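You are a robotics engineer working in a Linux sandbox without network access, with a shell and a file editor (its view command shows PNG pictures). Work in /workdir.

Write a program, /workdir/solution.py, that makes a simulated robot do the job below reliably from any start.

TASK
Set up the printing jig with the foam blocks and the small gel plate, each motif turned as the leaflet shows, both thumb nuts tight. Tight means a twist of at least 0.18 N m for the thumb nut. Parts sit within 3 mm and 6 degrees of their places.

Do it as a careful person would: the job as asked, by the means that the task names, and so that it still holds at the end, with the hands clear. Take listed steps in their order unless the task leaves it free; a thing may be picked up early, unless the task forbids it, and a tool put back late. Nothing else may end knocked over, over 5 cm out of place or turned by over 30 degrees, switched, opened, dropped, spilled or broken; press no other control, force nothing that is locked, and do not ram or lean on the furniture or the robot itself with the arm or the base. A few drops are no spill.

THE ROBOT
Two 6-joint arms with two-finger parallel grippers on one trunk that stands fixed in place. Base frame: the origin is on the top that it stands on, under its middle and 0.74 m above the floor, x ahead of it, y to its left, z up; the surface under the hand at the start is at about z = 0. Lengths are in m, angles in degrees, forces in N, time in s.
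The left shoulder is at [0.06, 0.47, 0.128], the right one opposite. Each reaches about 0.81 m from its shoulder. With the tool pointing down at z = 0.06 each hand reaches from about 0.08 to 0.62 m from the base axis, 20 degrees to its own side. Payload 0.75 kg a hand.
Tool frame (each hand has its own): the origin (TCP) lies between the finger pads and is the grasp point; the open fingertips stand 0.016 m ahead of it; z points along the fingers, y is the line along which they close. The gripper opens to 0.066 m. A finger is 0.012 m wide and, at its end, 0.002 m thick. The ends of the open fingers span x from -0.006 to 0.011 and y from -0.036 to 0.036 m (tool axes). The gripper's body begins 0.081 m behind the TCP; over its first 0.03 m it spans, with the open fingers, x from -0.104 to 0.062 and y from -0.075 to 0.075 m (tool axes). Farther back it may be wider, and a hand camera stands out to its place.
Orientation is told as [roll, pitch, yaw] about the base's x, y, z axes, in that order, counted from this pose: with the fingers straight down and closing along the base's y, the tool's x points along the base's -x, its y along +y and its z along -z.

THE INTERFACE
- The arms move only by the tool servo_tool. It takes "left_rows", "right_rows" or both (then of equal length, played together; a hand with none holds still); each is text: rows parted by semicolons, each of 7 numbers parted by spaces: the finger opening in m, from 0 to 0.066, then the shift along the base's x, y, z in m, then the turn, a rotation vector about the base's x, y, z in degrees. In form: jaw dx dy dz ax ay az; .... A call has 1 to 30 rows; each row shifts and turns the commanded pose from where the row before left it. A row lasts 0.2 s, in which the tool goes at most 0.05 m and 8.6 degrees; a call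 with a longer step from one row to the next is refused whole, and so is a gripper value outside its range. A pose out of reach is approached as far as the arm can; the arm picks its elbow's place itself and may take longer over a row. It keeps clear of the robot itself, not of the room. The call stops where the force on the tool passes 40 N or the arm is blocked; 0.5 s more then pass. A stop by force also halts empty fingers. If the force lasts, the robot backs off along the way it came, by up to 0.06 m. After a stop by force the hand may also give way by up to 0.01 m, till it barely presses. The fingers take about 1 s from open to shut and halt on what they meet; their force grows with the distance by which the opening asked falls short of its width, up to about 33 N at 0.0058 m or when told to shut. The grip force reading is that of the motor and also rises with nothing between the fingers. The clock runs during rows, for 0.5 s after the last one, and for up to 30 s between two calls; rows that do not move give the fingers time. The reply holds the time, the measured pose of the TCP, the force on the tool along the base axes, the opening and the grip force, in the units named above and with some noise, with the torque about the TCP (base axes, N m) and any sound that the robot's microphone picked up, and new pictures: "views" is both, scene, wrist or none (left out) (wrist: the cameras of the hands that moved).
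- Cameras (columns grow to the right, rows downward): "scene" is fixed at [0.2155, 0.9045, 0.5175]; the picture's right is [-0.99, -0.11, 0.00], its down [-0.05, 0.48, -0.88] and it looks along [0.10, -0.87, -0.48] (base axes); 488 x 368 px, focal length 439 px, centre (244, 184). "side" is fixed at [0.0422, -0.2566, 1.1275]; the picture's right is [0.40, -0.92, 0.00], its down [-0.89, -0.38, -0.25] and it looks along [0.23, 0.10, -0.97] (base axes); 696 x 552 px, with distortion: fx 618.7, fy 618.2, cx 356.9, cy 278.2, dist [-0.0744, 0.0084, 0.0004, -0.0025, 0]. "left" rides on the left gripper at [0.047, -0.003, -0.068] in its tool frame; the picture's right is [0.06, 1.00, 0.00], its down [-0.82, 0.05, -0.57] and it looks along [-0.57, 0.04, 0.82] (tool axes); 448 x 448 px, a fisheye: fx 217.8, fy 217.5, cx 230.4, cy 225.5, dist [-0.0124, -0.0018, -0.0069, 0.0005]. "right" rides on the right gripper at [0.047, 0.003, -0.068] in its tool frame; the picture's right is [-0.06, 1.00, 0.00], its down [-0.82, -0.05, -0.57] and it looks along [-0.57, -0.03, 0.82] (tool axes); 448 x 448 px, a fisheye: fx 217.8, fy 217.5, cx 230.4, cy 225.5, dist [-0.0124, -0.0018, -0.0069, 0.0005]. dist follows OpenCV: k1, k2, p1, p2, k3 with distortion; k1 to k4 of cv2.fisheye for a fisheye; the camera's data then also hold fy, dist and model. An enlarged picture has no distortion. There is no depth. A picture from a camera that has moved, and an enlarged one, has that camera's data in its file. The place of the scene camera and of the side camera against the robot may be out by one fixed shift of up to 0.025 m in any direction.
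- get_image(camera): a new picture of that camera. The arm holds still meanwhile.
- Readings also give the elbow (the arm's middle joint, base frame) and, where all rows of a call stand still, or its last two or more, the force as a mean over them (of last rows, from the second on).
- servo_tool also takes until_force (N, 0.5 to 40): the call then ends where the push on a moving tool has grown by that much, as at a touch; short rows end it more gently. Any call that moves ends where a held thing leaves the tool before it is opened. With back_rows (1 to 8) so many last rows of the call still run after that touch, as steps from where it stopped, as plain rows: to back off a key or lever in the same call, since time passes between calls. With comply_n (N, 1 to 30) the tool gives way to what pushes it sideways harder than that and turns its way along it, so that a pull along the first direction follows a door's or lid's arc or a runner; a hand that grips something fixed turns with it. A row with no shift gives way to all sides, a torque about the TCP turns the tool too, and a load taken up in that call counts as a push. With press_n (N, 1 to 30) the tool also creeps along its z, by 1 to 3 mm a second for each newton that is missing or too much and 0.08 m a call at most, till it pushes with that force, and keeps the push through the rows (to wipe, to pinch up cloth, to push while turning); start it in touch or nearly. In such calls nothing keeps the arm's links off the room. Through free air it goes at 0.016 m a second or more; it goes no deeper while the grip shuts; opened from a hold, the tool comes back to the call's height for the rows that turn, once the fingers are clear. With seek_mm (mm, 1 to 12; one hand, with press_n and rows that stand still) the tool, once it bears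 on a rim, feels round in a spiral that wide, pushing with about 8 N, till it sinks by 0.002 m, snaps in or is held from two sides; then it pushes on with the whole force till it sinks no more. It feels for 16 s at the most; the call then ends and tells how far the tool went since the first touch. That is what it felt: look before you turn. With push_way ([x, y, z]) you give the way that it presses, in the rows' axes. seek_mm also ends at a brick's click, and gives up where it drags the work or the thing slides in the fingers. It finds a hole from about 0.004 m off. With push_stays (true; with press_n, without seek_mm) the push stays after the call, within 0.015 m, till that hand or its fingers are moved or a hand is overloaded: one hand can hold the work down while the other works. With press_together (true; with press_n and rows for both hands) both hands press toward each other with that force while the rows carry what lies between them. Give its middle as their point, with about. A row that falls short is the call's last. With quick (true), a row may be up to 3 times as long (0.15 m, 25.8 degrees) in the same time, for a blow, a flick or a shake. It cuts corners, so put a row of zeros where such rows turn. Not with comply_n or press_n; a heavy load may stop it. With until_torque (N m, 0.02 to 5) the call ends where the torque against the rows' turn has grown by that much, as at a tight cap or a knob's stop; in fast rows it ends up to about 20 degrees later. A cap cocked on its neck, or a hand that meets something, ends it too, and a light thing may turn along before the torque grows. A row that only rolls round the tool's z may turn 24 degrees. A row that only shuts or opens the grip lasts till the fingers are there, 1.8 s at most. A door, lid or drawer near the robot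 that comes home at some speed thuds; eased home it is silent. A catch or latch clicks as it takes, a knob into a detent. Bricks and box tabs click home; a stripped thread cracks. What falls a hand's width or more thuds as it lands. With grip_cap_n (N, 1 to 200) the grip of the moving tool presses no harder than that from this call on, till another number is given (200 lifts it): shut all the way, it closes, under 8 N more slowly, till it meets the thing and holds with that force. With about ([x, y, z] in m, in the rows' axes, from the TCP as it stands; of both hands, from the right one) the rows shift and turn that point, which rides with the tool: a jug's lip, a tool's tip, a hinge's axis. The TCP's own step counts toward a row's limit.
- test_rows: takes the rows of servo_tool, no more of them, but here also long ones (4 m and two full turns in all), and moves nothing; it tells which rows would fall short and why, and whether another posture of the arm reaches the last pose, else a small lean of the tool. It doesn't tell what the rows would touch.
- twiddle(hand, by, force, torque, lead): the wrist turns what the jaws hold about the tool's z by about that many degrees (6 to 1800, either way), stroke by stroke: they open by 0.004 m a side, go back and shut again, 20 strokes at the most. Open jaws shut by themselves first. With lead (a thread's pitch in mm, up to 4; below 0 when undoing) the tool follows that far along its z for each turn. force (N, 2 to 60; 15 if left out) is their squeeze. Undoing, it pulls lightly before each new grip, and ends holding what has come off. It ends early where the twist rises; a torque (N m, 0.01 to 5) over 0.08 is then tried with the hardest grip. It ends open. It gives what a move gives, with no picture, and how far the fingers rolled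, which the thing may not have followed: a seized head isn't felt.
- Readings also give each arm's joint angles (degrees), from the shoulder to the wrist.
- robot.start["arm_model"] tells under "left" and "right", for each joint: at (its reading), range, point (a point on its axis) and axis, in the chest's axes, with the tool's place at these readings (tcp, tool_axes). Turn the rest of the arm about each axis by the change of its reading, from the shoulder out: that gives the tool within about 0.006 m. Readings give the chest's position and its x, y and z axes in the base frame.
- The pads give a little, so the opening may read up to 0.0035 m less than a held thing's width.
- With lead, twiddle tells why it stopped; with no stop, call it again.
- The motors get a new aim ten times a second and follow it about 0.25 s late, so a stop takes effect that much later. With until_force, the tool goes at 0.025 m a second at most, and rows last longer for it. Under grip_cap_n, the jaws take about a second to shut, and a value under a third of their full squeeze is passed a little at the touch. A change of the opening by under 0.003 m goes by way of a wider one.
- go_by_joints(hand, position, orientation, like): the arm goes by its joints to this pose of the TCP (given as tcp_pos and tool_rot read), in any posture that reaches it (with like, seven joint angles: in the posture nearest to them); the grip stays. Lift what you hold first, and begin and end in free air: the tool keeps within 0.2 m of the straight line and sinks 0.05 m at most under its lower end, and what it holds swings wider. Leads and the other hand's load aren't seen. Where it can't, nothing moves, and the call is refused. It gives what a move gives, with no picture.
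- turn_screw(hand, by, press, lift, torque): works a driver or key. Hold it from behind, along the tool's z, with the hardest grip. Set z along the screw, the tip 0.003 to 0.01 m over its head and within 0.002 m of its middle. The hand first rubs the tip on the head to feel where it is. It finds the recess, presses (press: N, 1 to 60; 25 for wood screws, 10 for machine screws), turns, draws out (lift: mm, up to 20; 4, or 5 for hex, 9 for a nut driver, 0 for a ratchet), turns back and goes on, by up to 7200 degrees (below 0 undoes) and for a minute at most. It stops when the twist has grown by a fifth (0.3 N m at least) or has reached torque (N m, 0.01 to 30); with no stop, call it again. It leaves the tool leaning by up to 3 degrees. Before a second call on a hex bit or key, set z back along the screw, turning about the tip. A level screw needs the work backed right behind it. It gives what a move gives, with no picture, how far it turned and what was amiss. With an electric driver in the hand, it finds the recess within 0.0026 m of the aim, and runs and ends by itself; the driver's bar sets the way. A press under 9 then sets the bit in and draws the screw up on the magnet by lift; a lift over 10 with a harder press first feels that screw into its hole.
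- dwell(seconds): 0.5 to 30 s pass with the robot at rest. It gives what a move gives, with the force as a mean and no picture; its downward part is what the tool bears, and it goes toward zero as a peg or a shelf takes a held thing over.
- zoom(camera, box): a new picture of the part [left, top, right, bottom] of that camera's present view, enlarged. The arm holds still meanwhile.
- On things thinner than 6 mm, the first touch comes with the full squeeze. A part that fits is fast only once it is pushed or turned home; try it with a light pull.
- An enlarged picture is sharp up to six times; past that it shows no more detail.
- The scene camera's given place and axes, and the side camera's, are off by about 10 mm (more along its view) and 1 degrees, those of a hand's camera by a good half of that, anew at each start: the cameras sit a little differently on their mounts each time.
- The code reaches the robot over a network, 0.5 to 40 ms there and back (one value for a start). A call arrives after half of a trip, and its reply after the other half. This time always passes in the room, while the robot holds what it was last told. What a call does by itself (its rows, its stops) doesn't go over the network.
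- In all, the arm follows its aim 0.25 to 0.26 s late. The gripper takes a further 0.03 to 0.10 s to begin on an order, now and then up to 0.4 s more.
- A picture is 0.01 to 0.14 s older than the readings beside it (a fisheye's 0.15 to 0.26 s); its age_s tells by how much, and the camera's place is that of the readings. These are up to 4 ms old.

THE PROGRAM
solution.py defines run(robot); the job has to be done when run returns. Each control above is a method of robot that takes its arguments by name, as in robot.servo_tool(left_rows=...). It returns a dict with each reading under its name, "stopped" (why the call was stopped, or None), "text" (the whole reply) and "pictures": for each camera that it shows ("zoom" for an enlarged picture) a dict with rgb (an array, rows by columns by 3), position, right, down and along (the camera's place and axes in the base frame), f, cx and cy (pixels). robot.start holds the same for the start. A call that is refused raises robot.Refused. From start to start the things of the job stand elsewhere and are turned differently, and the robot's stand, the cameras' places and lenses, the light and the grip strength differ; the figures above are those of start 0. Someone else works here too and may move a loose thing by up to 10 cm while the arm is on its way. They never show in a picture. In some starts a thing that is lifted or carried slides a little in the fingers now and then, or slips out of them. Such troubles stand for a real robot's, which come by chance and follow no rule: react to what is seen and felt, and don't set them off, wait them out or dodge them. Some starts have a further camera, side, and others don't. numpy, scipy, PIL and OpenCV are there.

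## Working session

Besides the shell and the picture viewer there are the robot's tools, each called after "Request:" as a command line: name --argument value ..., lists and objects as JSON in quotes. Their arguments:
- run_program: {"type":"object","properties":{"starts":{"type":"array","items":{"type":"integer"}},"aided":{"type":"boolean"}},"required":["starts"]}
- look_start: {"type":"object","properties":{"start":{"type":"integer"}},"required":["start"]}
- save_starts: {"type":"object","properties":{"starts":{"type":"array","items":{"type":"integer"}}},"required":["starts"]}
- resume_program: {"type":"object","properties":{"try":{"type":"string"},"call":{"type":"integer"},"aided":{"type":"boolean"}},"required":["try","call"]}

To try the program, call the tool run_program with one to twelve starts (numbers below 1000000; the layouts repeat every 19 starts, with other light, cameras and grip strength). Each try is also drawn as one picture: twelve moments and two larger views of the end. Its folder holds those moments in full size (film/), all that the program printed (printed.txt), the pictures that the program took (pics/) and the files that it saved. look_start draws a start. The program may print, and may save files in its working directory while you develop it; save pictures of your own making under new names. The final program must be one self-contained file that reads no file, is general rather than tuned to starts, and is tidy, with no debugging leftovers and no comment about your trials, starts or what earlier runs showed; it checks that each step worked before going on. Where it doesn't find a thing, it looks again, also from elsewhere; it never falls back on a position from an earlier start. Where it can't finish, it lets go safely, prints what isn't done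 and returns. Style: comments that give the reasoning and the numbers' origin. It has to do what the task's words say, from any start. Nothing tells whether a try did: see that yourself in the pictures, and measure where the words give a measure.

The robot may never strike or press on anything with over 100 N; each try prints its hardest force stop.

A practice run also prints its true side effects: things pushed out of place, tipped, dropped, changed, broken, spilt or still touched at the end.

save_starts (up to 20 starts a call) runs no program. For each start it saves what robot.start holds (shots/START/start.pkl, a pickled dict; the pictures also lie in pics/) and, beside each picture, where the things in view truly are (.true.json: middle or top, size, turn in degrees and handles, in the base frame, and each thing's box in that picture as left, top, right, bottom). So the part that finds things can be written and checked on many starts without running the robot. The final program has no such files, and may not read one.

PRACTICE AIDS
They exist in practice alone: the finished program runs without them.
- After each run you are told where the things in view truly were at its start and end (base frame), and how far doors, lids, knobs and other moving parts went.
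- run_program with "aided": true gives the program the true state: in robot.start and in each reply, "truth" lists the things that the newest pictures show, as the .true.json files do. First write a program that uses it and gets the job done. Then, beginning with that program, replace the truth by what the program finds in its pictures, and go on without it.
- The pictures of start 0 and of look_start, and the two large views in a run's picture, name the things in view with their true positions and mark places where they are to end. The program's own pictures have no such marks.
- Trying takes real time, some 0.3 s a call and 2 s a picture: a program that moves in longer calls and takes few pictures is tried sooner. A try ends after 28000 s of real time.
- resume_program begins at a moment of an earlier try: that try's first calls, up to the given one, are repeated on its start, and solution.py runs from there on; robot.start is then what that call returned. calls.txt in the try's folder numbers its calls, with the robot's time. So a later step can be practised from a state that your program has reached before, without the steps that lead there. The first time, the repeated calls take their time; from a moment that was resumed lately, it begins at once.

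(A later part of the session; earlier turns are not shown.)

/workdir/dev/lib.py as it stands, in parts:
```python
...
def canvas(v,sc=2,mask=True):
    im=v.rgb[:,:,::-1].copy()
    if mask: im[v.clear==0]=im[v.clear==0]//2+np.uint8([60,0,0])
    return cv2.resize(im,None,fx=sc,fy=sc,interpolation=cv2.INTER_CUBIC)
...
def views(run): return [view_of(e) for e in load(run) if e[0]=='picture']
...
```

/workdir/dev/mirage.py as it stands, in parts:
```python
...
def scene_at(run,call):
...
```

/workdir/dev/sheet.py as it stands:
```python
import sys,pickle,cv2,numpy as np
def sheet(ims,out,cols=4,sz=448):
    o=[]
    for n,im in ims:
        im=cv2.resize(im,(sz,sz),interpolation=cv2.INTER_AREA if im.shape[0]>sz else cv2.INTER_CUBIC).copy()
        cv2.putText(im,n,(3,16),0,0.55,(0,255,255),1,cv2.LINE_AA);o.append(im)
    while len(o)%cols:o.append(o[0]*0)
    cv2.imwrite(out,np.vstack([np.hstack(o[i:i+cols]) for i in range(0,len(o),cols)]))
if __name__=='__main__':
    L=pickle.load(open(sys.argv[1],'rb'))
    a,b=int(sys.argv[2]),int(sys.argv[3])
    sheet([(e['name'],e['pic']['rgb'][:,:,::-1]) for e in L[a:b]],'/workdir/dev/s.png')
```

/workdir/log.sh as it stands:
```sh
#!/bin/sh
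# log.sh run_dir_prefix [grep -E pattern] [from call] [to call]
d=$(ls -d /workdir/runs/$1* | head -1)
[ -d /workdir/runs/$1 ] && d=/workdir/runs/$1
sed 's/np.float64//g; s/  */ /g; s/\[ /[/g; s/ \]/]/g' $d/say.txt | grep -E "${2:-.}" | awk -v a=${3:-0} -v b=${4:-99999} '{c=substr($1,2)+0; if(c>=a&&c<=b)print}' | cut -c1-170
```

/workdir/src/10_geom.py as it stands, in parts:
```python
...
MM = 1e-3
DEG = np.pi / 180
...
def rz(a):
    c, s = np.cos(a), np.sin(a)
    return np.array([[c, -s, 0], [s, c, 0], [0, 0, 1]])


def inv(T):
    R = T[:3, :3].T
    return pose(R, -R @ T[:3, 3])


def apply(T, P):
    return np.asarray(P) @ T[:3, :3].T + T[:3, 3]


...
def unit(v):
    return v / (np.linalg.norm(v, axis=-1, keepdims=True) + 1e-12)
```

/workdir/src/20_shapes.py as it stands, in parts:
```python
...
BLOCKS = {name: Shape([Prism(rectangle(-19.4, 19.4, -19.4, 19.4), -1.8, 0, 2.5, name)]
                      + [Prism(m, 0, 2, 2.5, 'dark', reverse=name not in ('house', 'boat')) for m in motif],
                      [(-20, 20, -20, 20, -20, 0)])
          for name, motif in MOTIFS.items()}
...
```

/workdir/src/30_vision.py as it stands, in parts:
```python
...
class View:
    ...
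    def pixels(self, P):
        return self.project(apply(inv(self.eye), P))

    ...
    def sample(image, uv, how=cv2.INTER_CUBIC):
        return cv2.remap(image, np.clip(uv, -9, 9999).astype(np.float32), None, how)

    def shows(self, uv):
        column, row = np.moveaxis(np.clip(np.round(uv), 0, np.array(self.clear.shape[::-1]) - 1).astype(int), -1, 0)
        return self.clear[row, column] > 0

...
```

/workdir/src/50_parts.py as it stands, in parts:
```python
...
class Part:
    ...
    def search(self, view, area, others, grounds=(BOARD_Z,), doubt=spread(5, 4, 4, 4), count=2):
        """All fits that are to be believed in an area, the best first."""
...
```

```bash
cd /workdir; for s in 21 23 24 25; do echo == $s; ./log.sh 044_start$s 'DROPP|SETB|spot|plan |PLACED' 48 900 | cut -c1-150 | awk '{k=$4" "$5; if (k!=p) print; p=k}' | tail -14; done
```

```text
== 21
[63 168s p25] PLACED tree [-0.46 0.15 0.] [0.89 0.69 -0.11]
[63 168s p25] plan heart ('left', 270, 30, 5) 15.51 True
[77 193s p28] PLACED heart [-6.88 -0.27 0.17] [-1.01 0.15 1.57]
[83 201s p29] plan fish ('left', 90, -20, 8.5) 4.65 True
[100 230s p33] PLACED fish [-1.47 0.57 0.16] [0.67 0.72 0.84]
[100 230s p33] plan house ('left', 270, 20, 5) 14.16 True
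[108 249s p34] DROPPING house [-16.25 -51.08 41.04]
[110 251s p34] SETBACK dropped on purpose
[170 360s p61] SETBACK the house is not to be found
== 23
[105 258s p33] plan fish ('right', 90, 0, 8.5) 2.25 True
[112 278s p34] DROPPING fish [-20.77 -52.34 34.2]
[114 280s p34] SETBACK dropped on purpose
[117 285s p35] spot fish 3 [275.83 -92.35 43.48] -2 9 0.57
[117 285s p35] plan fish ('left', 90, 10, 8.5) 4.61 True
[133 324s p38] PLACED fish [-0.2 0.59 -0.] [-0.77 0.85 0.54]
[133 324s p38] plan house ('left', 0, 20, 5) 13.15 True
[143 350s p40] SETBACK the house sits too deep in the fingers
[149 359s p41] plan house ('right', 0, 0, 5) 9.25 True
[164 385s p44] PLACED house [0.41 -0.22 0.] [-0.74 0.59 -0.14]
[164 385s p44] plan boat ('left', 90, 20, 8.5) 5.00 True
[172 411s p45] DROPPING boat [107.53 -43.84 30.35]
[174 413s p45] SETBACK dropped on purpose
[237 524s p74] SETBACK the boat is not to be found
== 24
[63 170s p25] PLACED tree [0.27 0.26 -0.] [0.43 1.24 0.06]
[63 170s p25] plan heart ('left', 180, 10, 8.5) 3.45 True
[79 200s p28] PLACED heart [0.75 0.36 0.] [-0.78 -0.44 0.23]
[79 200s p28] plan fish ('left', 270, 20, 8.5) 4.87 True
[86 223s p29] DROPPING fish [-44.61 6.61 63.44]
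[88 225s p29] SETBACK dropped on purpose
[151 330s p58] SETBACK the fish is not to be found
== 25
[267 620s p66] plan bar ('right', 270, 20, 5.5) 19.34 True
[279 670s p69] plan righting ('right', 270, 0, 6) 90.54 [326.85 -12.35 63.32]
[291 699s p71] plan bar ('left', 90, 20, 5.5) 18.66 True
[295 718s p72] plan righting ('right', 270, 0, 6) 87.42 [326.85 -12.35 63.32]
[301 734s p73] SETBACK the right arm has no clear way to [0.307 -0.016 0.082]
[307 746s p74] plan righting ('left', 90, 0, 6) 88.39 [351.33 -16.76 63.54]
[319 772s p76] plan bar ('right', 90, 20, 5.5) 29.34 True
[322 783s p77] plan righting ('left', 90, -20, 6) 91.24 [326.85 -12.35 63.32]
[334 810s p79] plan bar ('left', 90, -20, 5.5) 18.82 True
[336 818s p80] plan righting ('left', 90, 0, 6) 91.72 [351.33 -16.76 63.54]
[350 850s p82] plan bar ('right', 90, 20, 5.5) 29.34 True
[360 891s p84] plan righting ('left', 90, 20, 6) 90.46 [326.23 -10.08 63.31]
[371 910s p86] plan bar ('left', 90, 10, 5.5) 20.04 True
[371 910s p86] SETBACK the left arm has no clear way to [0.327 -0.003 0.104]
```

```bash
cd /workdir; for s in 20 22 26 27; do echo == $s; ./log.sh 044_start$s 'DROPP|SETB' 40 900 | cut -c1-120 | grep -v 'on purpose'; done
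```

```text
== 20
[128 274s p39] DROPPING moon [-19.76 15.48 27.64]
[158 327s p45] SETBACK stopped in row 8 (left hand): the held thing left the tool; the commanded pose is now the measure
[187 388s p50] DROPPING gel [-124.5 -11.36 43.08]
[230 481s p56] DROPPING frame [99.71 -4.81 65.19]
== 22
[104 248s p34] DROPPING house [9.84 48.46 43.03]
[135 318s p39] DROPPING boat [-21.9 41.65 46.54]
[184 424s p47] DROPPING bar [-10.64 92.98 37.6]
[231 528s p55] DROPPING gel [-103.94 -8.76 36.17]
[266 593s p60] DROPPING frame [6.37 -59.74 25.94]
[307 671s p66] DROPPING nut [57.61 -104.89 16.98]
== 26
[82 197s p29] DROPPING fish [-87.63 15.05 30.61]
[172 373s p45] DROPPING bar [-99.93 30.12 30.43]
[218 475s p52] DROPPING gel [-42.22 -68.21 40.1]
[255 548s p57] DROPPING frame [70.73 -28.78 25.96]
== 27
[55 150s p23] DROPPING tree [28.14 2.83 29.98]
[83 205s p28] DROPPING heart [53.87 -40.28 31.59]
[118 276s p34] DROPPING fish [44.39 -9.95 33.93]
[148 344s p40] SETBACK the house sits too deep in the fingers
[198 441s p48] DROPPING moon [82.24 18.41 30.64]
[253 560s p60] DROPPING bar [15.21 23.19 42.19]
[271 593s p66] SETBACK the bar sits too deep in the fingers
[305 667s p71] DROPPING gel [66.18 -36.34 32.1]
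[341 741s p76] DROPPING frame [-122.3 -24.32 30.77]
[371 798s p81] DROPPING nut [-36.57 -11.47 28.94]
[615 1332s p113] DROPPING other nut [-83.01 -1.16 16.47]
```

```bash
cd /workdir; cat > /tmp/sh.py <<'E'
exec(open('/workdir/dev/lib.py').read())
ims=[]
for run,c0 in (('044_start21',110),('044_start23',174),('044_start24',88)):
    V=[v for v in views(run) if v.call>c0][:3]
    ims.append(np.hstack([canvas(v,1,False) for v in V])); print([v.call for v in V])
cv2.imwrite('/workdir/dev/s.png',np.vstack(ims))
E
python3 /tmp/sh.py; ./log.sh 044_start25 'DROPP|SETB|spot|plan |PLACED|seen|hold' 150 300 | cut -c1-170 | tail -40
```

```text
[114, 116, 119]
[177, 179, 182]
[91, 93, 96]
[184 428s p50] plan righting ('right', 90, 0, 6) 88.40 [326.85 -12.35 63.32]
[186 431s p51] seen bar [0.01 0.22 -0.14] [-0.16 0.1 0.22] tilt 88.19 z 45.91 0.03
[189 436s p51] SETBACK the right arm has no clear way to [0.307 -0.016 0.082]
[192 442s p52] hold bar 83 0.83 [0.41 -0.04 0.44] [1.45 -0.25 1.03] tip in part [-0.08 0.03 -11.03] w 19.70
[195 447s p52] plan righting ('right', 270, 0, 6) 88.19 [326.85 -12.35 63.32]
[198 454s p53] seen bar [-0.55 -1.1 1.43] [1.67 0.3 0.12] tilt 89.28 z 47.58 0.03
[203 463s p54] hold bar 79 0.82 [0.51 0.02 0.43] [0.74 1.58 -1.3] tip in part [1.53 -0.37 -8.7] w 19.50
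[207 470s p54] plan bar ('left', 90, -20, 5.5) 18.82 True
[210 482s p55] seen bar [2.23 -64.24 -2.81] [-24.26 4. -11.32] tilt 90.78 z 42.37 None
[210 482s p55] plan righting ('right', 270, 0, 6) 90.78 [326.85 -12.35 63.32]
[213 491s p56] seen bar [-0.84 0.34 3.55] [5.55 -2.24 0.59] tilt 90.42 z 47.76 0.03
[218 500s p57] hold bar 79 0.80 [0.53 0.07 0.41] [0.11 1.04 -1.36] tip in part [-0.02 -0.82 -8.63] w 19.60
[222 507s p57] plan bar ('left', 90, -20, 5.5) 18.82 True
[225 518s p58] seen bar [0.84 -66.45 -1.93] [-23.57 0.24 -9.15] tilt 92.96 z 44.61 None
[225 518s p58] plan righting ('right', 270, 0, 6) 92.96 [326.85 -12.35 63.32]
[228 528s p59] seen bar [-0.4 1.27 2.55] [2.29 -1.2 0.12] tilt 91.68 z 46.84 0.03
[233 537s p60] hold bar 80 0.81 [0.34 0.08 -0.04] [1.03 1.22 -1.38] tip in part [0.54 -1.69 -8.61] w 19.70
[237 543s p60] plan bar ('left', 90, -20, 5.5) 18.82 True
[240 555s p61] seen bar [2.42 -64.86 -2.35] [-24.27 0.64 -10.35] tilt 91.41 z 43.23 None
[240 555s p61] plan righting ('right', 270, 0, 6) 91.41 [326.85 -12.35 63.32]
[243 564s p62] seen bar [-0.51 -0.44 3.47] [3.91 -1.08 0.57] tilt 91.84 z 47.06 0.03
[248 573s p63] hold bar 79 0.80 [0.49 0.09 0.1] [0.54 1.4 -1.4] tip in part [-0.33 -0.83 -8.6] w 19.60
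[252 580s p63] plan bar ('left', 90, -20, 5.5) 18.82 True
[255 591s p64] seen bar [2.74 -64.91 -2.97] [-23.22 1.46 -11.59] tilt 91.47 z 42.59 None
[255 591s p64] plan righting ('left', 90, 0, 6) 91.47 [351.33 -16.76 63.54]
[257 595s p65] seen bar [-1.04 2.54 1.58] [2.64 -0.45 1.57] tilt 88.88 z 45.15 0.03
[263 614s p66] hold bar 94 0.80 [0.43 -0.08 -1.] [1.67 0.54 -0.2] tip in part [2.57 -0.38 -9.8] w 19.70
[267 620s p66] plan bar ('right', 270, 20, 5.5) 19.34 True
[271 637s p67] seen bar [8.23 39.46 4.69] [-3.04 -3.86 -2.07] tilt 14.16 z 60.36 None
[271 637s p67] plan bar ('left', 90, 0, 5.5) 15.06 True
[275 654s p68] seen bar [-11.99 -25.36 -0.45] [-3.98 3.8 -1.9] tilt 13.97 z 59.82 None
[275 654s p68] plan bar ('right', 270, 20, 5.5) 19.51 True
[279 670s p69] seen bar [6.38 103.56 2.77] [9.64 -0.48 -14.76] tilt 90.54 z 47.71 None
[279 670s p69] plan righting ('right', 270, 0, 6) 90.54 [326.85 -12.35 63.32]
[281 674s p70] seen bar [-0.16 -0.1 1.15] [-0.97 -0.53 -0.2] tilt 90.44 z 48.67 0.03
[287 692s p71] hold bar 83 0.83 [-0.08 -0.09 -1.75] [0.54 0.66 1.22] tip in part [-3.57 -0.61 -11.22] w 19.70
[291 699s p71] plan bar ('left', 90, 20, 5.5) 18.66 True
[295 718s p72] seen bar [0.14 60.91 0.02] [24.5 -0.63 -5.28] tilt 87.42 z 47.66 None
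[295 718s p72] plan righting ('right', 270, 0, 6) 87.42 [326.85 -12.35 63.32]
[298 728s p73] seen bar [-0.46 0.96 -1.54] [2.09 -0.48 -0.02] tilt 88.39 z 45.57 0.03
```

View /workdir/dev/s.png

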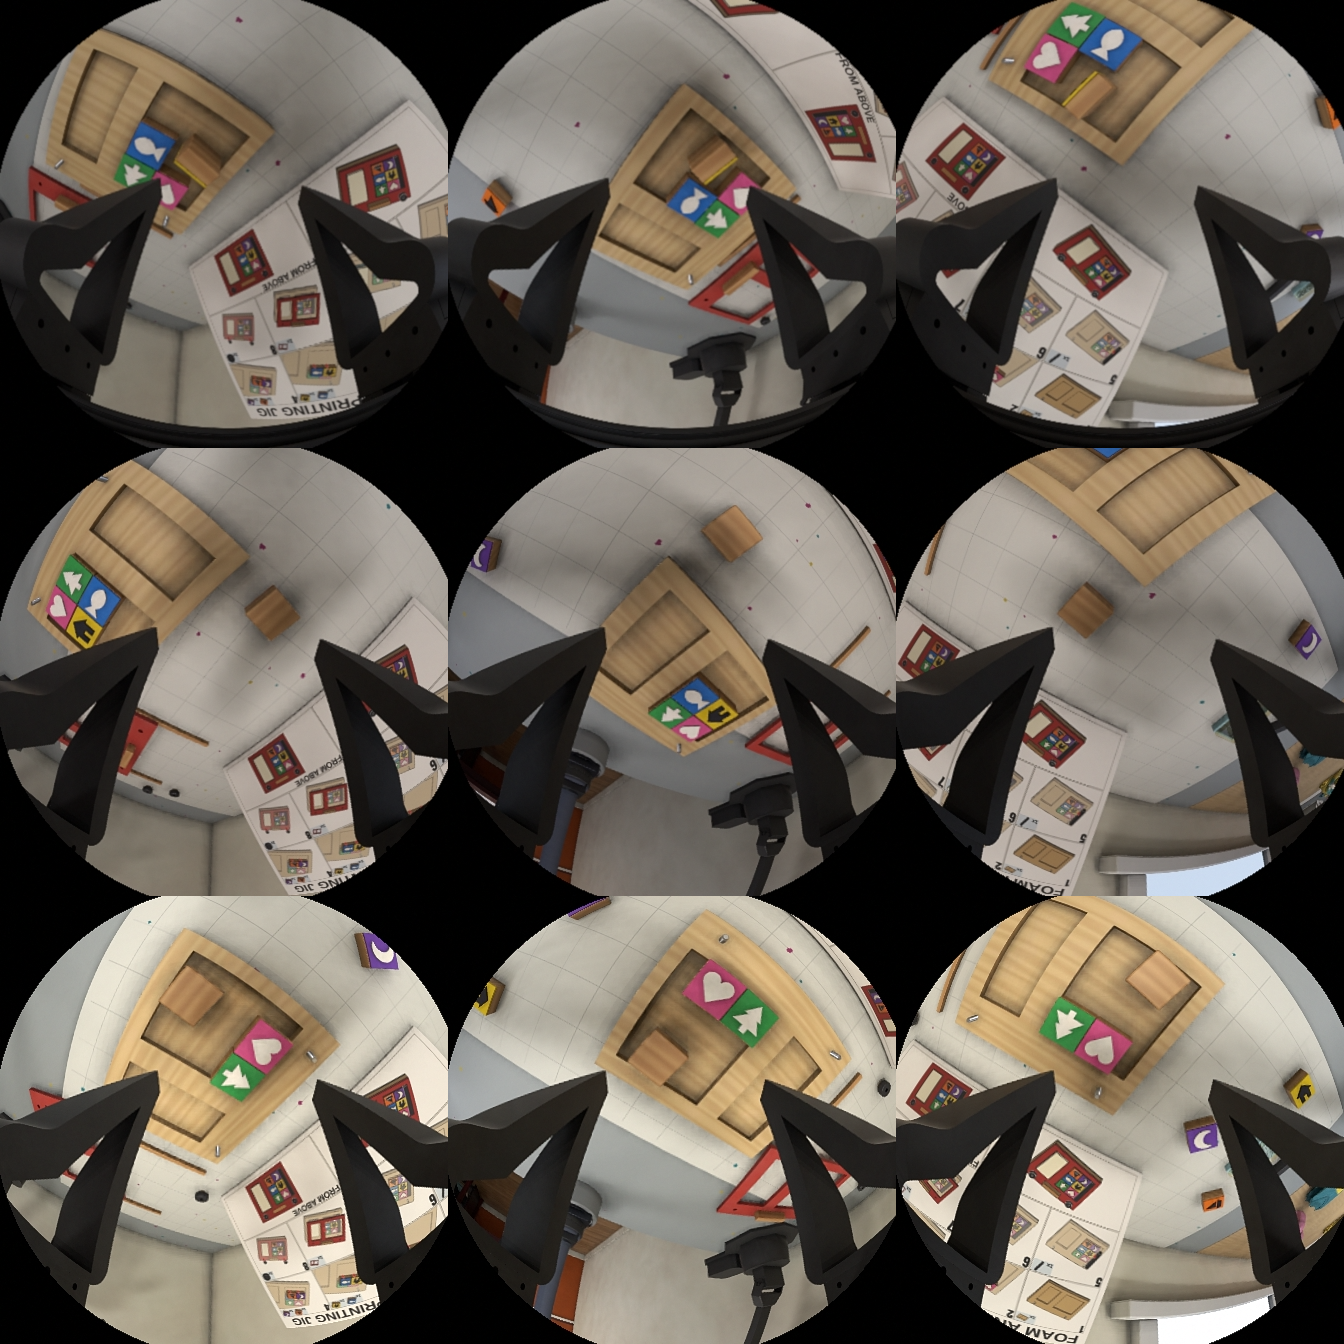

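```bash
cd /workdir; for s in 22 26 27; do echo == $s; ./log.sh 044_start$s 'righting|seen bar|spot bar|hold bar|seen nut|seen other|spot nut|spot other' 100 900 | cut -c1-140 | head -24; done; grep -l "plan righting.*relay\|plan righting ('[a-z]*', [0-9]*, [-0-9]*, 6)" runs/0[2-4]*/say.txt; sed -n 1,100p src/30_vision.py
```

```text
== 22
[179 414s p47] seen bar [1.65 0.03 0.95] [0.05 2.03 -6.34] tilt 2.65 z 18.45 0.03
[189 434s p48] spot bar 3 [313.02 71.6 33.95] 169 5 0.46
[192 447s p49] seen bar [8.92 -1.65 -1.47] [1.47 -2.66 2.03] tilt 13.59 z 35.80 None
[195 458s p50] seen bar [3.36 0.02 -0.76] [0.6 0.51 4.47] tilt 16.90 z 40.30 0.03
[200 466s p51] hold bar 88 0.85 [-0.06 0.06 -0.05] [-0. -0.21 -0.11] tip in part [0.01 2.19 -4.95] w 14.80
[300 660s p66] seen nut [-0.61 -1.22 0.01] [3.08 0.99 -0.53] tilt 0.00 z 22.67 0.04
[312 677s p67] spot nut 2 [505.33 -131.22 22.5] 0 1 0.61
[314 688s p68] seen nut [0.39 1.11 -0.01] [-0.29 0.04 -0.51] tilt 0.00 z 21.99 0.04
[644 1150s p92] seen other nut [-1.76 0.35 0.01] [3.13 -1.77 -3.62] tilt 0.00 z 18.87 0.04
== 26
[167 364s p45] seen bar [1.32 -2.98 -3.61] [-1.78 -0.01 -0.74] tilt 0.32 z 25.64 0.03
[177 380s p46] spot bar 3 [310.74 137.82 24.9] 177 1 0.63
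[179 391s p47] seen bar [0.61 -0.73 -0.04] [0.31 0.1 0.88] tilt 0.95 z 25.77 0.03
[185 406s p48] hold bar 87 0.86 [-1.47 -0.04 0.02] [0.13 1.57 -1.3] tip in part [-0.13 -0.96 -3.32] w 14.90
[281 594s p62] seen nut [-0.04 0.33 0.] [0.91 1.47 -2.14] tilt 0.00 z 18.51 0.04
[455 883s p72] seen other nut [0.11 0.01 0.] [2.03 -1.23 -6.22] tilt 0.00 z 14.46 0.04
[468 920s p74] seen other nut [0. 0. -0.] [-0.38 0.69 -0.39] tilt 0.00 z 21.61 0.04
== 27
[237 522s p58] seen bar [-0.51 -0.4 -0.39] [-0.34 0.02 0.36] tilt 8.01 z 24.46 0.03
[242 534s p59] hold bar 87 0.79 [-4.04 0.09 0.17] [0.46 1.11 -1.34] tip in part [-0.45 -0.11 -11.22] w 14.90
[248 550s p60] seen bar [0.17 0.21 0.09] [-2.98 -0.18 -1.12] tilt 0.27 z 18.88 0.03
[258 570s p61] spot bar 2 [284.25 -132.27 57.89] 81 1 0.44
[260 576s p62] seen bar [5.01 0.3 -0.66] [-0.24 -13.09 -7.4] tilt 4.49 z 50.62 0.03
[262 581s p63] seen bar [2.74 -0.39 0.19] [0.1 2.35 2.97] tilt 7.16 z 53.76 0.03
[267 590s p64] hold bar 88 0.76 [-3.73 0.03 0.25] [-0.99 3.88 2.46] tip in part [0.98 -3.9 -8.7] w 14.50
[269 591s p65] hold bar 87 0.80 [-2.38 -0.13 0.03] [0.09 6.81 2.91] tip in part [0.85 -10.22 -12.04] w 14.50
[271 593s p66] hold bar 87 0.80 [-0.6 -0.12 0.02] [-0.02 0.53 -0.03] tip in part [0.84 -10.63 -12.12] w 14.50
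[274 599s p67] hold bar 88 0.81 [0.43 -0.12 -0.09] [-0.09 -0.44 0.35] tip in part [0.92 -10.28 -12.4] w 14.90
[280 615s p68] seen bar [-0.47 0.14 -0.21] [0.35 0.08 0.26] tilt 0.49 z 26.26 0.03
[285 626s p69] hold bar 88 0.82 [1.94 -0.01 0.02] [0.91 0.2 -0.62] tip in part [-0.91 0.44 -4.11] w 14.90
[367 788s p81] seen nut [-0.31 0.66 0.] [0.14 -0.01 -0.36] tilt 0.00 z 22.15 0.04
[376 804s p82] spot nut 1 [218.17 4.6 38.08] 0 178 0.48
[381 829s p84] spot nut 1 [315.08 -129.71 57.21] 3 42 0.39
[381 829s p84] plan righting ('right', (94.13191742729495), 0, 4) 41.81 0 [300. -240. 22.]
[410 942s p97] spot nut 3 [218.37 5.67 41.03] 0 176 0.53
[410 942s p97] plan righting ('left', (-7.731692623265193), 135, 4) 176.06 -95 [292.34 240. 18.78]
[412 955s p98] seen nut [-0.02 5.98 0.] [1.03 2.21 2.21] tilt 170.27 z 38.83 None
[412 955s p98] plan righting ('left', (171.07194655515437), -150, 4) 170.27 105 [306.79 240. 18.5]
[415 970s p99] seen nut [0.28 1.69 -0.] [1.04 -0.67 -2.16] tilt 168.56 z 41.15 0.04
[423 982s p100] plan righting ('left', (-8.928053444845633), 60, 4) 105.00 -20 [298.29 240. 22.99]
[426 992s p101] seen nut [2.79 11.8 0.] [-0.5 3.91 -3.27] tilt 92.91 z 18.29 0.04
[438 1024s p103] seen nut [3.12 19.75 0.12] [4.6 -0.72 -1.89] tilt 0.00 z 22.80 0.04
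runs/034_start73/say.txt
runs/044_start25/say.txt


# ---------------------------------------------------------------- seeing

# The parts' colours as chroma (see View): measured against the white board, so that light and cast drop out.
COLOURS = {
    'heart': (.13, -.13, 0), 'tree': (-.12, .16, -.05), 'house': (.16, .08, -.23), 'fish': (-.19, -.03, .22),
    'moon': (-.02, -.12, .15), 'boat': (.24, -.03, -.21), 'wood': (.07, 0, -.07), 'frame': (.18, -.09, -.09),
    'brass': (.14, .04, -.18),
}
GREEN = np.float32([0, 1, 0.14]) / 0.018  # 1 on the gel plate; 0 on the board and on the bluish table

# Corners of one finger in the tool frame, y counted outward from its pad (mm, from the hand's own pictures).
FINGER = np.array([(8.8, 1.7, 13.7), (19, 24.9, -38.4), (8.4, -0.3, 13.2), (-0.9, -0.2, 13.9), (-26.8, 7, -56),
                   (24.4, 25.8, -44.5), (24.3, 26.3, -57.7), (-18.7, 7.7, -72.5), (20.1, 5, -41.6)]) * MM
CARRIAGE = np.array([(x, y, z) for x in (-24, 25) for y in (14, 75) for z in (-41, -75)]) * MM


def both_fingers(P, opening):
    return [(P + (0, opening / 2, 0)) * (1, side, 1) for side in (-1, 1)]


class Fingers:
    """The three edges of each finger that always stand out against the background, as a shape to be fitted."""
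    cues = [('black', 1)]

    def __init__(self, opening):
        rows = []
        for corners, side in zip(both_fingers(FINGER, opening), (-1, 1)):
            for a, b, shares, out in ((0, 1, np.linspace(.04, .85, 20), (0, side, 0)),
                                      (2, 3, np.linspace(.2, .8, 6), (0, -side, 1)),
                                      (3, 4, np.linspace(.04, .9, 20), (0, -side, 0))):
                line = corners[b] - corners[a]
                rows += [np.r_[corners[a] + s * line, unit(line), out] for s in shares]
        self.lines = np.split(np.array(rows), 3, axis=1)

    def edges(self, eye):
        return (*self.lines, np.zeros(len(self.lines[0]), int))


class View:
    """One picture of a hand's camera, whose pose is eye. white is the board's colour in that camera."""

    def __init__(self, picture, eye, white):
        self.rgb, self.eye = picture['rgb'], eye
        self.focal = np.array([picture['f'], picture.get('fy', picture['f'])])
        self.centre = np.array([picture['cx'], picture['cy']]) - 0.5  # OpenCV counts from the first pixel's middle
        self.fisheye = picture['dist'] if picture.get('model') == 'fisheye' else None
        self.clear = np.zeros(self.rgb.shape[:2], np.uint8)
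        self.clear[3:-3, 3:-3] = 1
        if self.fisheye is not None:  # outside the lens's circle it is black, and the gripper's body fills its foot
            down, across = (np.indices(self.clear.shape).T - self.centre[::-1]).T / self.focal[0]
            self.clear[(np.hypot(across, down) > 1.02) | (down > 0.68)] = 0
        # The square root evens out the contrast of edges between light and shade.
        self.tone = cv2.GaussianBlur(np.sqrt(self.rgb.astype(np.float32) / 255), (0, 0), 0.6)
        balanced = self.tone ** 2 / np.float32(white)
        balanced /= max(np.percentile(balanced.min(2)[self.clear > 0], 90), 0.05)
        self.light = balanced.mean(2)
        self.chroma = (balanced - self.light[..., None]) / (3 * self.light[..., None] + 0.15)
        self.cues = {}

    def project(self, P):
        """The pixels of points given in the camera's frame."""
        xy, z = P[..., :2], P[..., 2:]
        if self.fisheye is None:
            return self.focal * xy / np.maximum(z, MM) + self.centre
        r = np.linalg.norm(xy, axis=-1, keepdims=True) + 1e-12
        angle = np.minimum(np.arctan2(r, z), 1.45)  # the lens's polynomial holds no farther
        return self.focal * xy / r * angle * np.polyval([*self.fisheye[::-1], 1], angle ** 2) + self.centre

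    def pixels(self, P):
        return self.project(apply(inv(self.eye), P))

    @staticmethod
    def sample(image, uv, how=cv2.INTER_CUBIC):
        return cv2.remap(image, np.clip(uv, -9, 9999).astype(np.float32), None, how)

    def shows(self, uv):
        column, row = np.moveaxis(np.clip(np.round(uv), 0, np.array(self.clear.shape[::-1]) - 1).astype(int), -1, 0)
        return self.clear[row, column] > 0

    def cover(self, corners, margin):
        """Leave out the part of the picture that a convex body with these corners takes up."""
        between = np.linspace(corners[:, None], corners[None], 6).reshape(-1, 3)
        hull = cv2.convexHull(np.clip(self.pixels(between), -5000, 5000).round().astype(np.int32))
        cv2.fillConvexPoly(self.clear, hull, 0)
        cv2.polylines(self.clear, [hull], True, 0, 2 * margin + 1)

    def cue(self, name):
        """A picture that is about 1 greater on a thing of this colour than on the board."""
        if name not in self.cues:
            if name in COLOURS:
                colour = np.float32(COLOURS[name])
                self.cues[name] = self.chroma @ (colour / (colour @ colour))
            elif name == 'gel':
                self.cues[name] = 0.6 * np.minimum(self.chroma @ GREEN, 1)
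            elif name == 'soot':  # dark and colourless, unlike wood in a shadow
                self.cues[name] = -np.maximum(self.light / 0.6, np.linalg.norm(self.chroma, axis=2) / 0.16).clip(0, 1.2)
            elif name == 'black':  # blind to edges between things that are both lighter than the gripper
                self.cues[name] = -2 * np.minimum(self.tone.max(2), 0.6)
```

```bash
cd /workdir; ./log.sh 034_start73 'righting|seen bar|spot bar|hold bar|SETB|PLACED bar' 100 900 | cut -c1-140 | head -24; cat > /tmp/sh.py <<'E'
exec(open('/workdir/dev/lib.py').read())
ims=[]
for run,c0 in (('044_start21',110),('044_start23',174),('044_start24',88)):
    V=[v for v in views(run) if v.call>c0][:3]
    row=[]
    for v in V:
        c=v.chroma; 
        r=(c[...,0]-c[...,1])/(c[...,0]-c[...,2]+1e-3)
        m=(c[...,0]-c[...,2])>0.06
        im=cv2.applyColorMap(np.uint8(np.clip((cv2.blur(r*m,(3,3))/(cv2.blur(m*np.float32(1),(3,3))+1e-6)-0.25)/0.5,0,1)*255),cv2.COLORMAP_JET)*m[...,None]
        row.append(im)
    ims.append(np.hstack(row))
cv2.imwrite('/workdir/dev/s.png',np.vstack(ims))
E
python3 /tmp/sh.py
```

```text
[136 304s p40] plan righting ('left', 270, 0, 6) 75.56 [355.98 -14.25 62.44]
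[138 308s p41] seen bar [-0.91 -74.3 -2.02] [-14.34 4.5 -8.76] tilt 1.31 z 24.14 None
[140 312s p42] seen bar [0.91 -0.1 0.27] [0.09 0.31 0.56] tilt 1.27 z 24.70 0.03
[146 326s p43] hold bar 85 0.86 [-1.49 -0.01 -0.45] [-0.61 -0.63 -1.07] tip in part [0.61 0.31 -4.35] w 14.70
[152 333s p44] PLACED bar [-0.36 -0.65 2.81] [5.24 0.48 0.56]
[394 752s p62] plan righting ('right', (89.93194039268639), 75, 4) 87.41 -35 [297.13 -260. 21.98]
[405 778s p64] plan righting ('right', (89.93194039268639), 0, 4) 35.00 0 [300. -260. 22.]
```

View /workdir/dev/s.png

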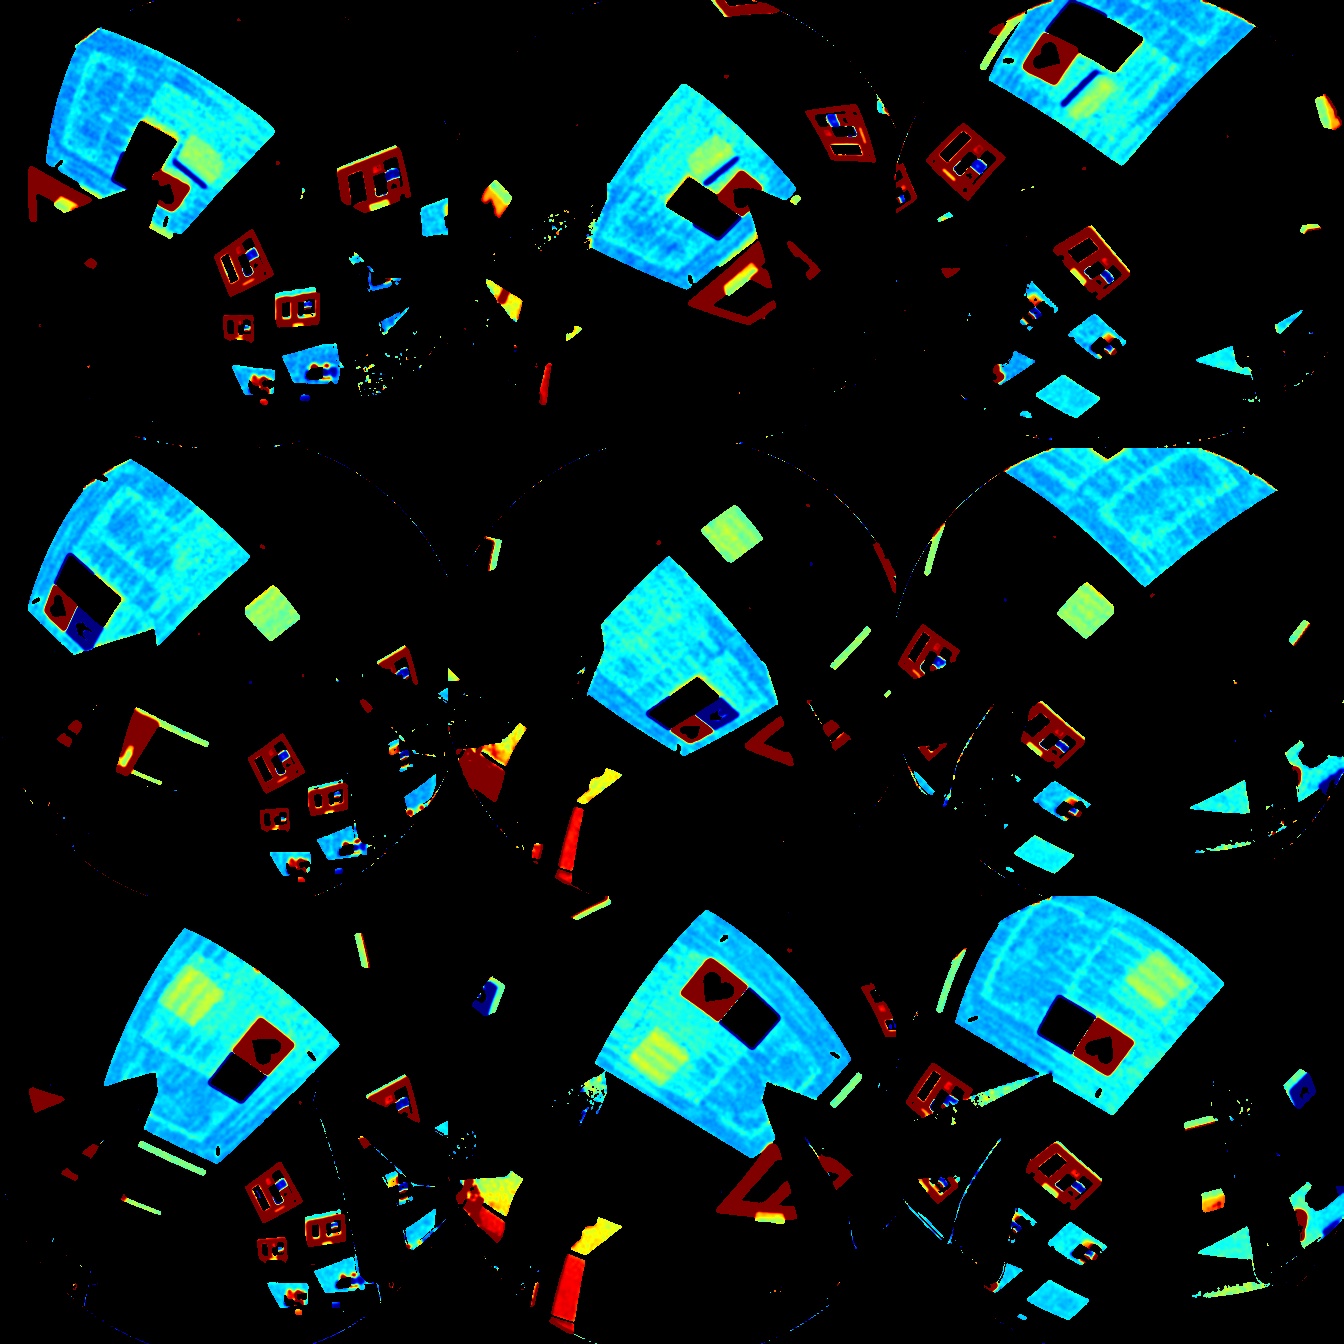

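```bash
cd /workdir; sed -n 1,95p src/20_shapes.py; cat > /tmp/hue.py <<'E'
exec(open('/workdir/dev/mirage.py').read().split("if __name__")[0])
for run in ['044_start21','044_start23','044_start24']+[f'043_start{s}' for s in range(105,116)]:
    fs=sorted(int(re.search(r'_(\d+)\.pkl',f)[1]) for f in glob.glob(f'/workdir/runs/{run}/state_*.pkl'))
    sc=scene_at(run,fs[0]); out={}
    for v in [v for v in views(run) if 3<v.call<=fs[0]]:
        c=cv2.blur(v.chroma,(3,3))
        for key,P in [('jig',apply(sc.jig.T,np.array([(x,y,0) for x in np.arange(-70,71,10) for y in (-82,60,70,82)])*MM))]+[
           ('blk',apply(sc.parts[n].T,np.array([rz(a*DEG)@(20,y,-10) for a in (0,90,180,270) for y in (-8,0,8) if unit(apply(inv(sc.parts[n].T),v.eye[:3,3][None])[0])@rz(a*DEG)[:,0]>0.55]).reshape(-1,3)*MM)) for n in BLOCKS if sc.parts[n].T is not None]:
            if len(P)==0 or np.linalg.norm(P[0]-v.eye[:3,3])>0.3: continue
            uv=v.pixels(P[None]); s=v.sample(c,uv,cv2.INTER_LINEAR)[v.shows(uv)]
            out.setdefault((v.arm.hand,key),[]).extend(s)
    print(run,*[f'{k[0][0]}{k[1]} hue {np.median((np.array(s)@(1,-1,0))/(np.array(s)@(1,0,-1))):.2f} sat {np.median(np.array(s)@(1,0,-1)):.2f} |' for k,s in sorted(out.items()) if len(s)>3],flush=True)
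E
python3 /tmp/hue.py
```

```text
# ---------------------------------------------------------------- the parts
# Sizes are in mm, measured once from close pictures of the parts. Each part's frame has z up.
# The jig's has its origin in the middle of its top face, x to the small pocket, y to the studs.

def rectangle(x0, x1, y0, y1):
    return [(x0, y0), (x1, y0), (x1, y1), (x0, y1)]


def circle(x, y, r, n=24):
    return [(x + r * np.cos(a), y + r * np.sin(a)) for a in np.arange(n) * 2 * np.pi / n]


def mirrored(half):
    """A whole outline from its right half, which runs upward and begins and ends on x = 0."""
    return half + [(-x, y) for x, y in half[-2:0:-1]]


def turned(outline):
    """An outline turned a quarter turn clockwise."""
    return [(y, -x) for x, y in outline]


class Prism:
    """An upright prism, or a hole of that form, as the edges that a camera would see of it.

    Without creases only its silhouette counts; radius is the rounding of its edges. cue names a
    quality of colour (see View.cue) that is greater inside the outline, or outside it if reverse."""

    def __init__(self, corners, bottom, top, step, cue=None, reverse=False, hole=False, creases=False,
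                 foot=True, uprights=False, radius=0.0):
        self.corners = np.array(corners, float) * MM
        self.cue, self.sense = cue, -1 if reverse else 1
        self.bottom, self.top, self.radius = bottom * MM, top * MM, radius * MM
        self.hole, self.creases, self.foot, self.uprights = hole, creases, foot, uprights
        sides = np.roll(self.corners, -1, 0) - self.corners
        counts = np.maximum(1, np.round(np.linalg.norm(sides, axis=1) / (step * MM))).astype(int)
        self.side = np.repeat(np.arange(len(sides)), counts)
        share = np.concatenate([(np.arange(n) + 0.5) / n for n in counts])
        self.xy = self.corners[self.side] + share[:, None] * sides[self.side]
        self.along = np.c_[unit(sides), np.zeros(len(sides))]
        self.normal = np.cross(self.along, UP) * (-1 if hole else 1)
        n = max(2, round((top - bottom) / step))
        self.levels = self.bottom + (self.top - self.bottom) * (np.arange(n) + 0.5) / n

    def moved(self, by):
        new = copy.copy(self)
        new.corners, new.xy = self.corners + by[:2], self.xy + by[:2]
        new.bottom, new.top, new.levels = self.bottom + by[2], self.top + by[2], self.levels + by[2]
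        return new

    def edges(self, eye):
        """Points on the edges seen from eye, the edges' directions, and directions out of the outline."""
        facing = ((eye[:2] - self.corners) * self.normal[:, :2]).sum(1) > 0
        rows = []
        for z, way, cap_seen in ((self.top, 1, eye[2] > self.top), (self.bottom, -1, eye[2] < self.bottom)):
            use = ((facing | cap_seen) if self.creases else (facing != cap_seen))[self.side]
            P = np.c_[self.xy, np.full(len(self.xy), z)]
            if way < 0:
                use &= self.foot
                if self.hole:  # the floor's edge shows only through the opening
                    at_rim = P + (eye - P) * (self.top - z) / max(eye[2] - z, MM)
                    use &= ((at_rim[:, :2] > self.corners.min(0)) & (at_rim[:, :2] < self.corners.max(0))).all(1)
            rows.append(np.c_[P, self.along[self.side], self.normal[self.side] + way * UP][use])
        if self.uprights:
            for i in np.flatnonzero(facing != np.roll(facing, 1)):
                out = self.normal[i] + self.normal[i - 1]
                rows.append([np.r_[self.corners[i], z, UP, out] for z in self.levels])
        P, D, out = np.split(np.vstack(rows), 3, axis=1)
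        if self.radius:
            across = unit(np.cross(D, eye - P))
            P = P + self.radius * (across * np.sign((across * out).sum(1, keepdims=True)) - out)
        return P, D, out * (-1 if self.hole else 1)


class Shape:
    """A part: prisms for its edges, and boxes (x0, x1, y0, y1, z0, z1) for its bulk."""

    def __init__(self, prisms, boxes, clear=False):
        self.prisms, self.cues, self.clear = prisms, [(p.cue, p.sense) for p in prisms], clear
        self.boxes = np.array(boxes, float).reshape(-1, 3, 2) * MM
        self.low, self.high = self.boxes[:, :, 0].min(0), self.boxes[:, :, 1].max(0)

    def joined(self, other, at):
        return Shape(self.prisms + [p.moved(at) for p in other.prisms],
                     np.vstack([self.boxes, other.boxes + at[:, None]]) / MM)

    def edges(self, eye):
        """As Prism.edges, for all that the part doesn't hide itself, with each point's prism."""
        found = [p.edges(eye) for p in self.prisms]
        P, D, out = (np.vstack(a) for a in zip(*found))
        owner = np.repeat(np.arange(len(found)), [len(f[0]) for f in found])
        keep = self.clear | ~self.hides(P, eye, -1.2 * MM)
        return P[keep], D[keep], out[keep], owner[keep]

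044_start21 ljig hue 0.40 sat 0.14 | rjig hue 0.39 sat 0.12 |
044_start23 lblk hue 0.52 sat 0.18 | ljig hue 0.42 sat 0.13 | rblk hue 0.76 sat 0.17 | rjig hue 0.39 sat 0.11 |
044_start24 ljig hue 0.41 sat 0.14 | rjig hue 0.39 sat 0.12 |
043_start105 lblk hue 0.52 sat 0.15 | ljig hue 0.41 sat 0.13 | rblk hue 0.54 sat 0.15 | rjig hue 0.41 sat 0.13 |
043_start106 lblk hue 0.52 sat 0.08 | ljig hue 0.42 sat 0.13 | rjig hue 0.38 sat 0.11 |
043_start107 ljig hue 0.41 sat 0.14 | rjig hue 0.41 sat 0.12 |
043_start108 ljig hue 0.41 sat 0.13 | rjig hue 0.40 sat 0.12 |
043_start109 lblk hue 0.47 sat 0.16 | ljig hue 0.42 sat 0.14 | rblk hue 0.50 sat 0.18 | rjig hue 0.40 sat 0.12 |
043_start110 lblk hue 0.41 sat 0.09 | ljig hue 0.44 sat 0.14 | rjig hue 0.40 sat 0.12 |
043_start111 lblk hue 0.48 sat 0.06 | ljig hue 0.42 sat 0.14 | rjig hue 0.39 sat 0.12 |
043_start112 ljig hue 0.43 sat 0.12 | rjig hue 0.42 sat 0.11 |
043_start113 lblk hue 0.51 sat 0.17 | ljig hue 0.42 sat 0.14 | rjig hue 0.42 sat 0.13 |
043_start114 lblk hue 0.39 sat 0.24 | ljig hue 0.42 sat 0.14 | rjig hue 0.40 sat 0.12 |
043_start115 lblk hue 0.50 sat 0.19 | ljig hue 0.41 sat 0.13 | rblk hue 0.48 sat 0.18 | rjig hue 0.39 sat 0.11 |
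```

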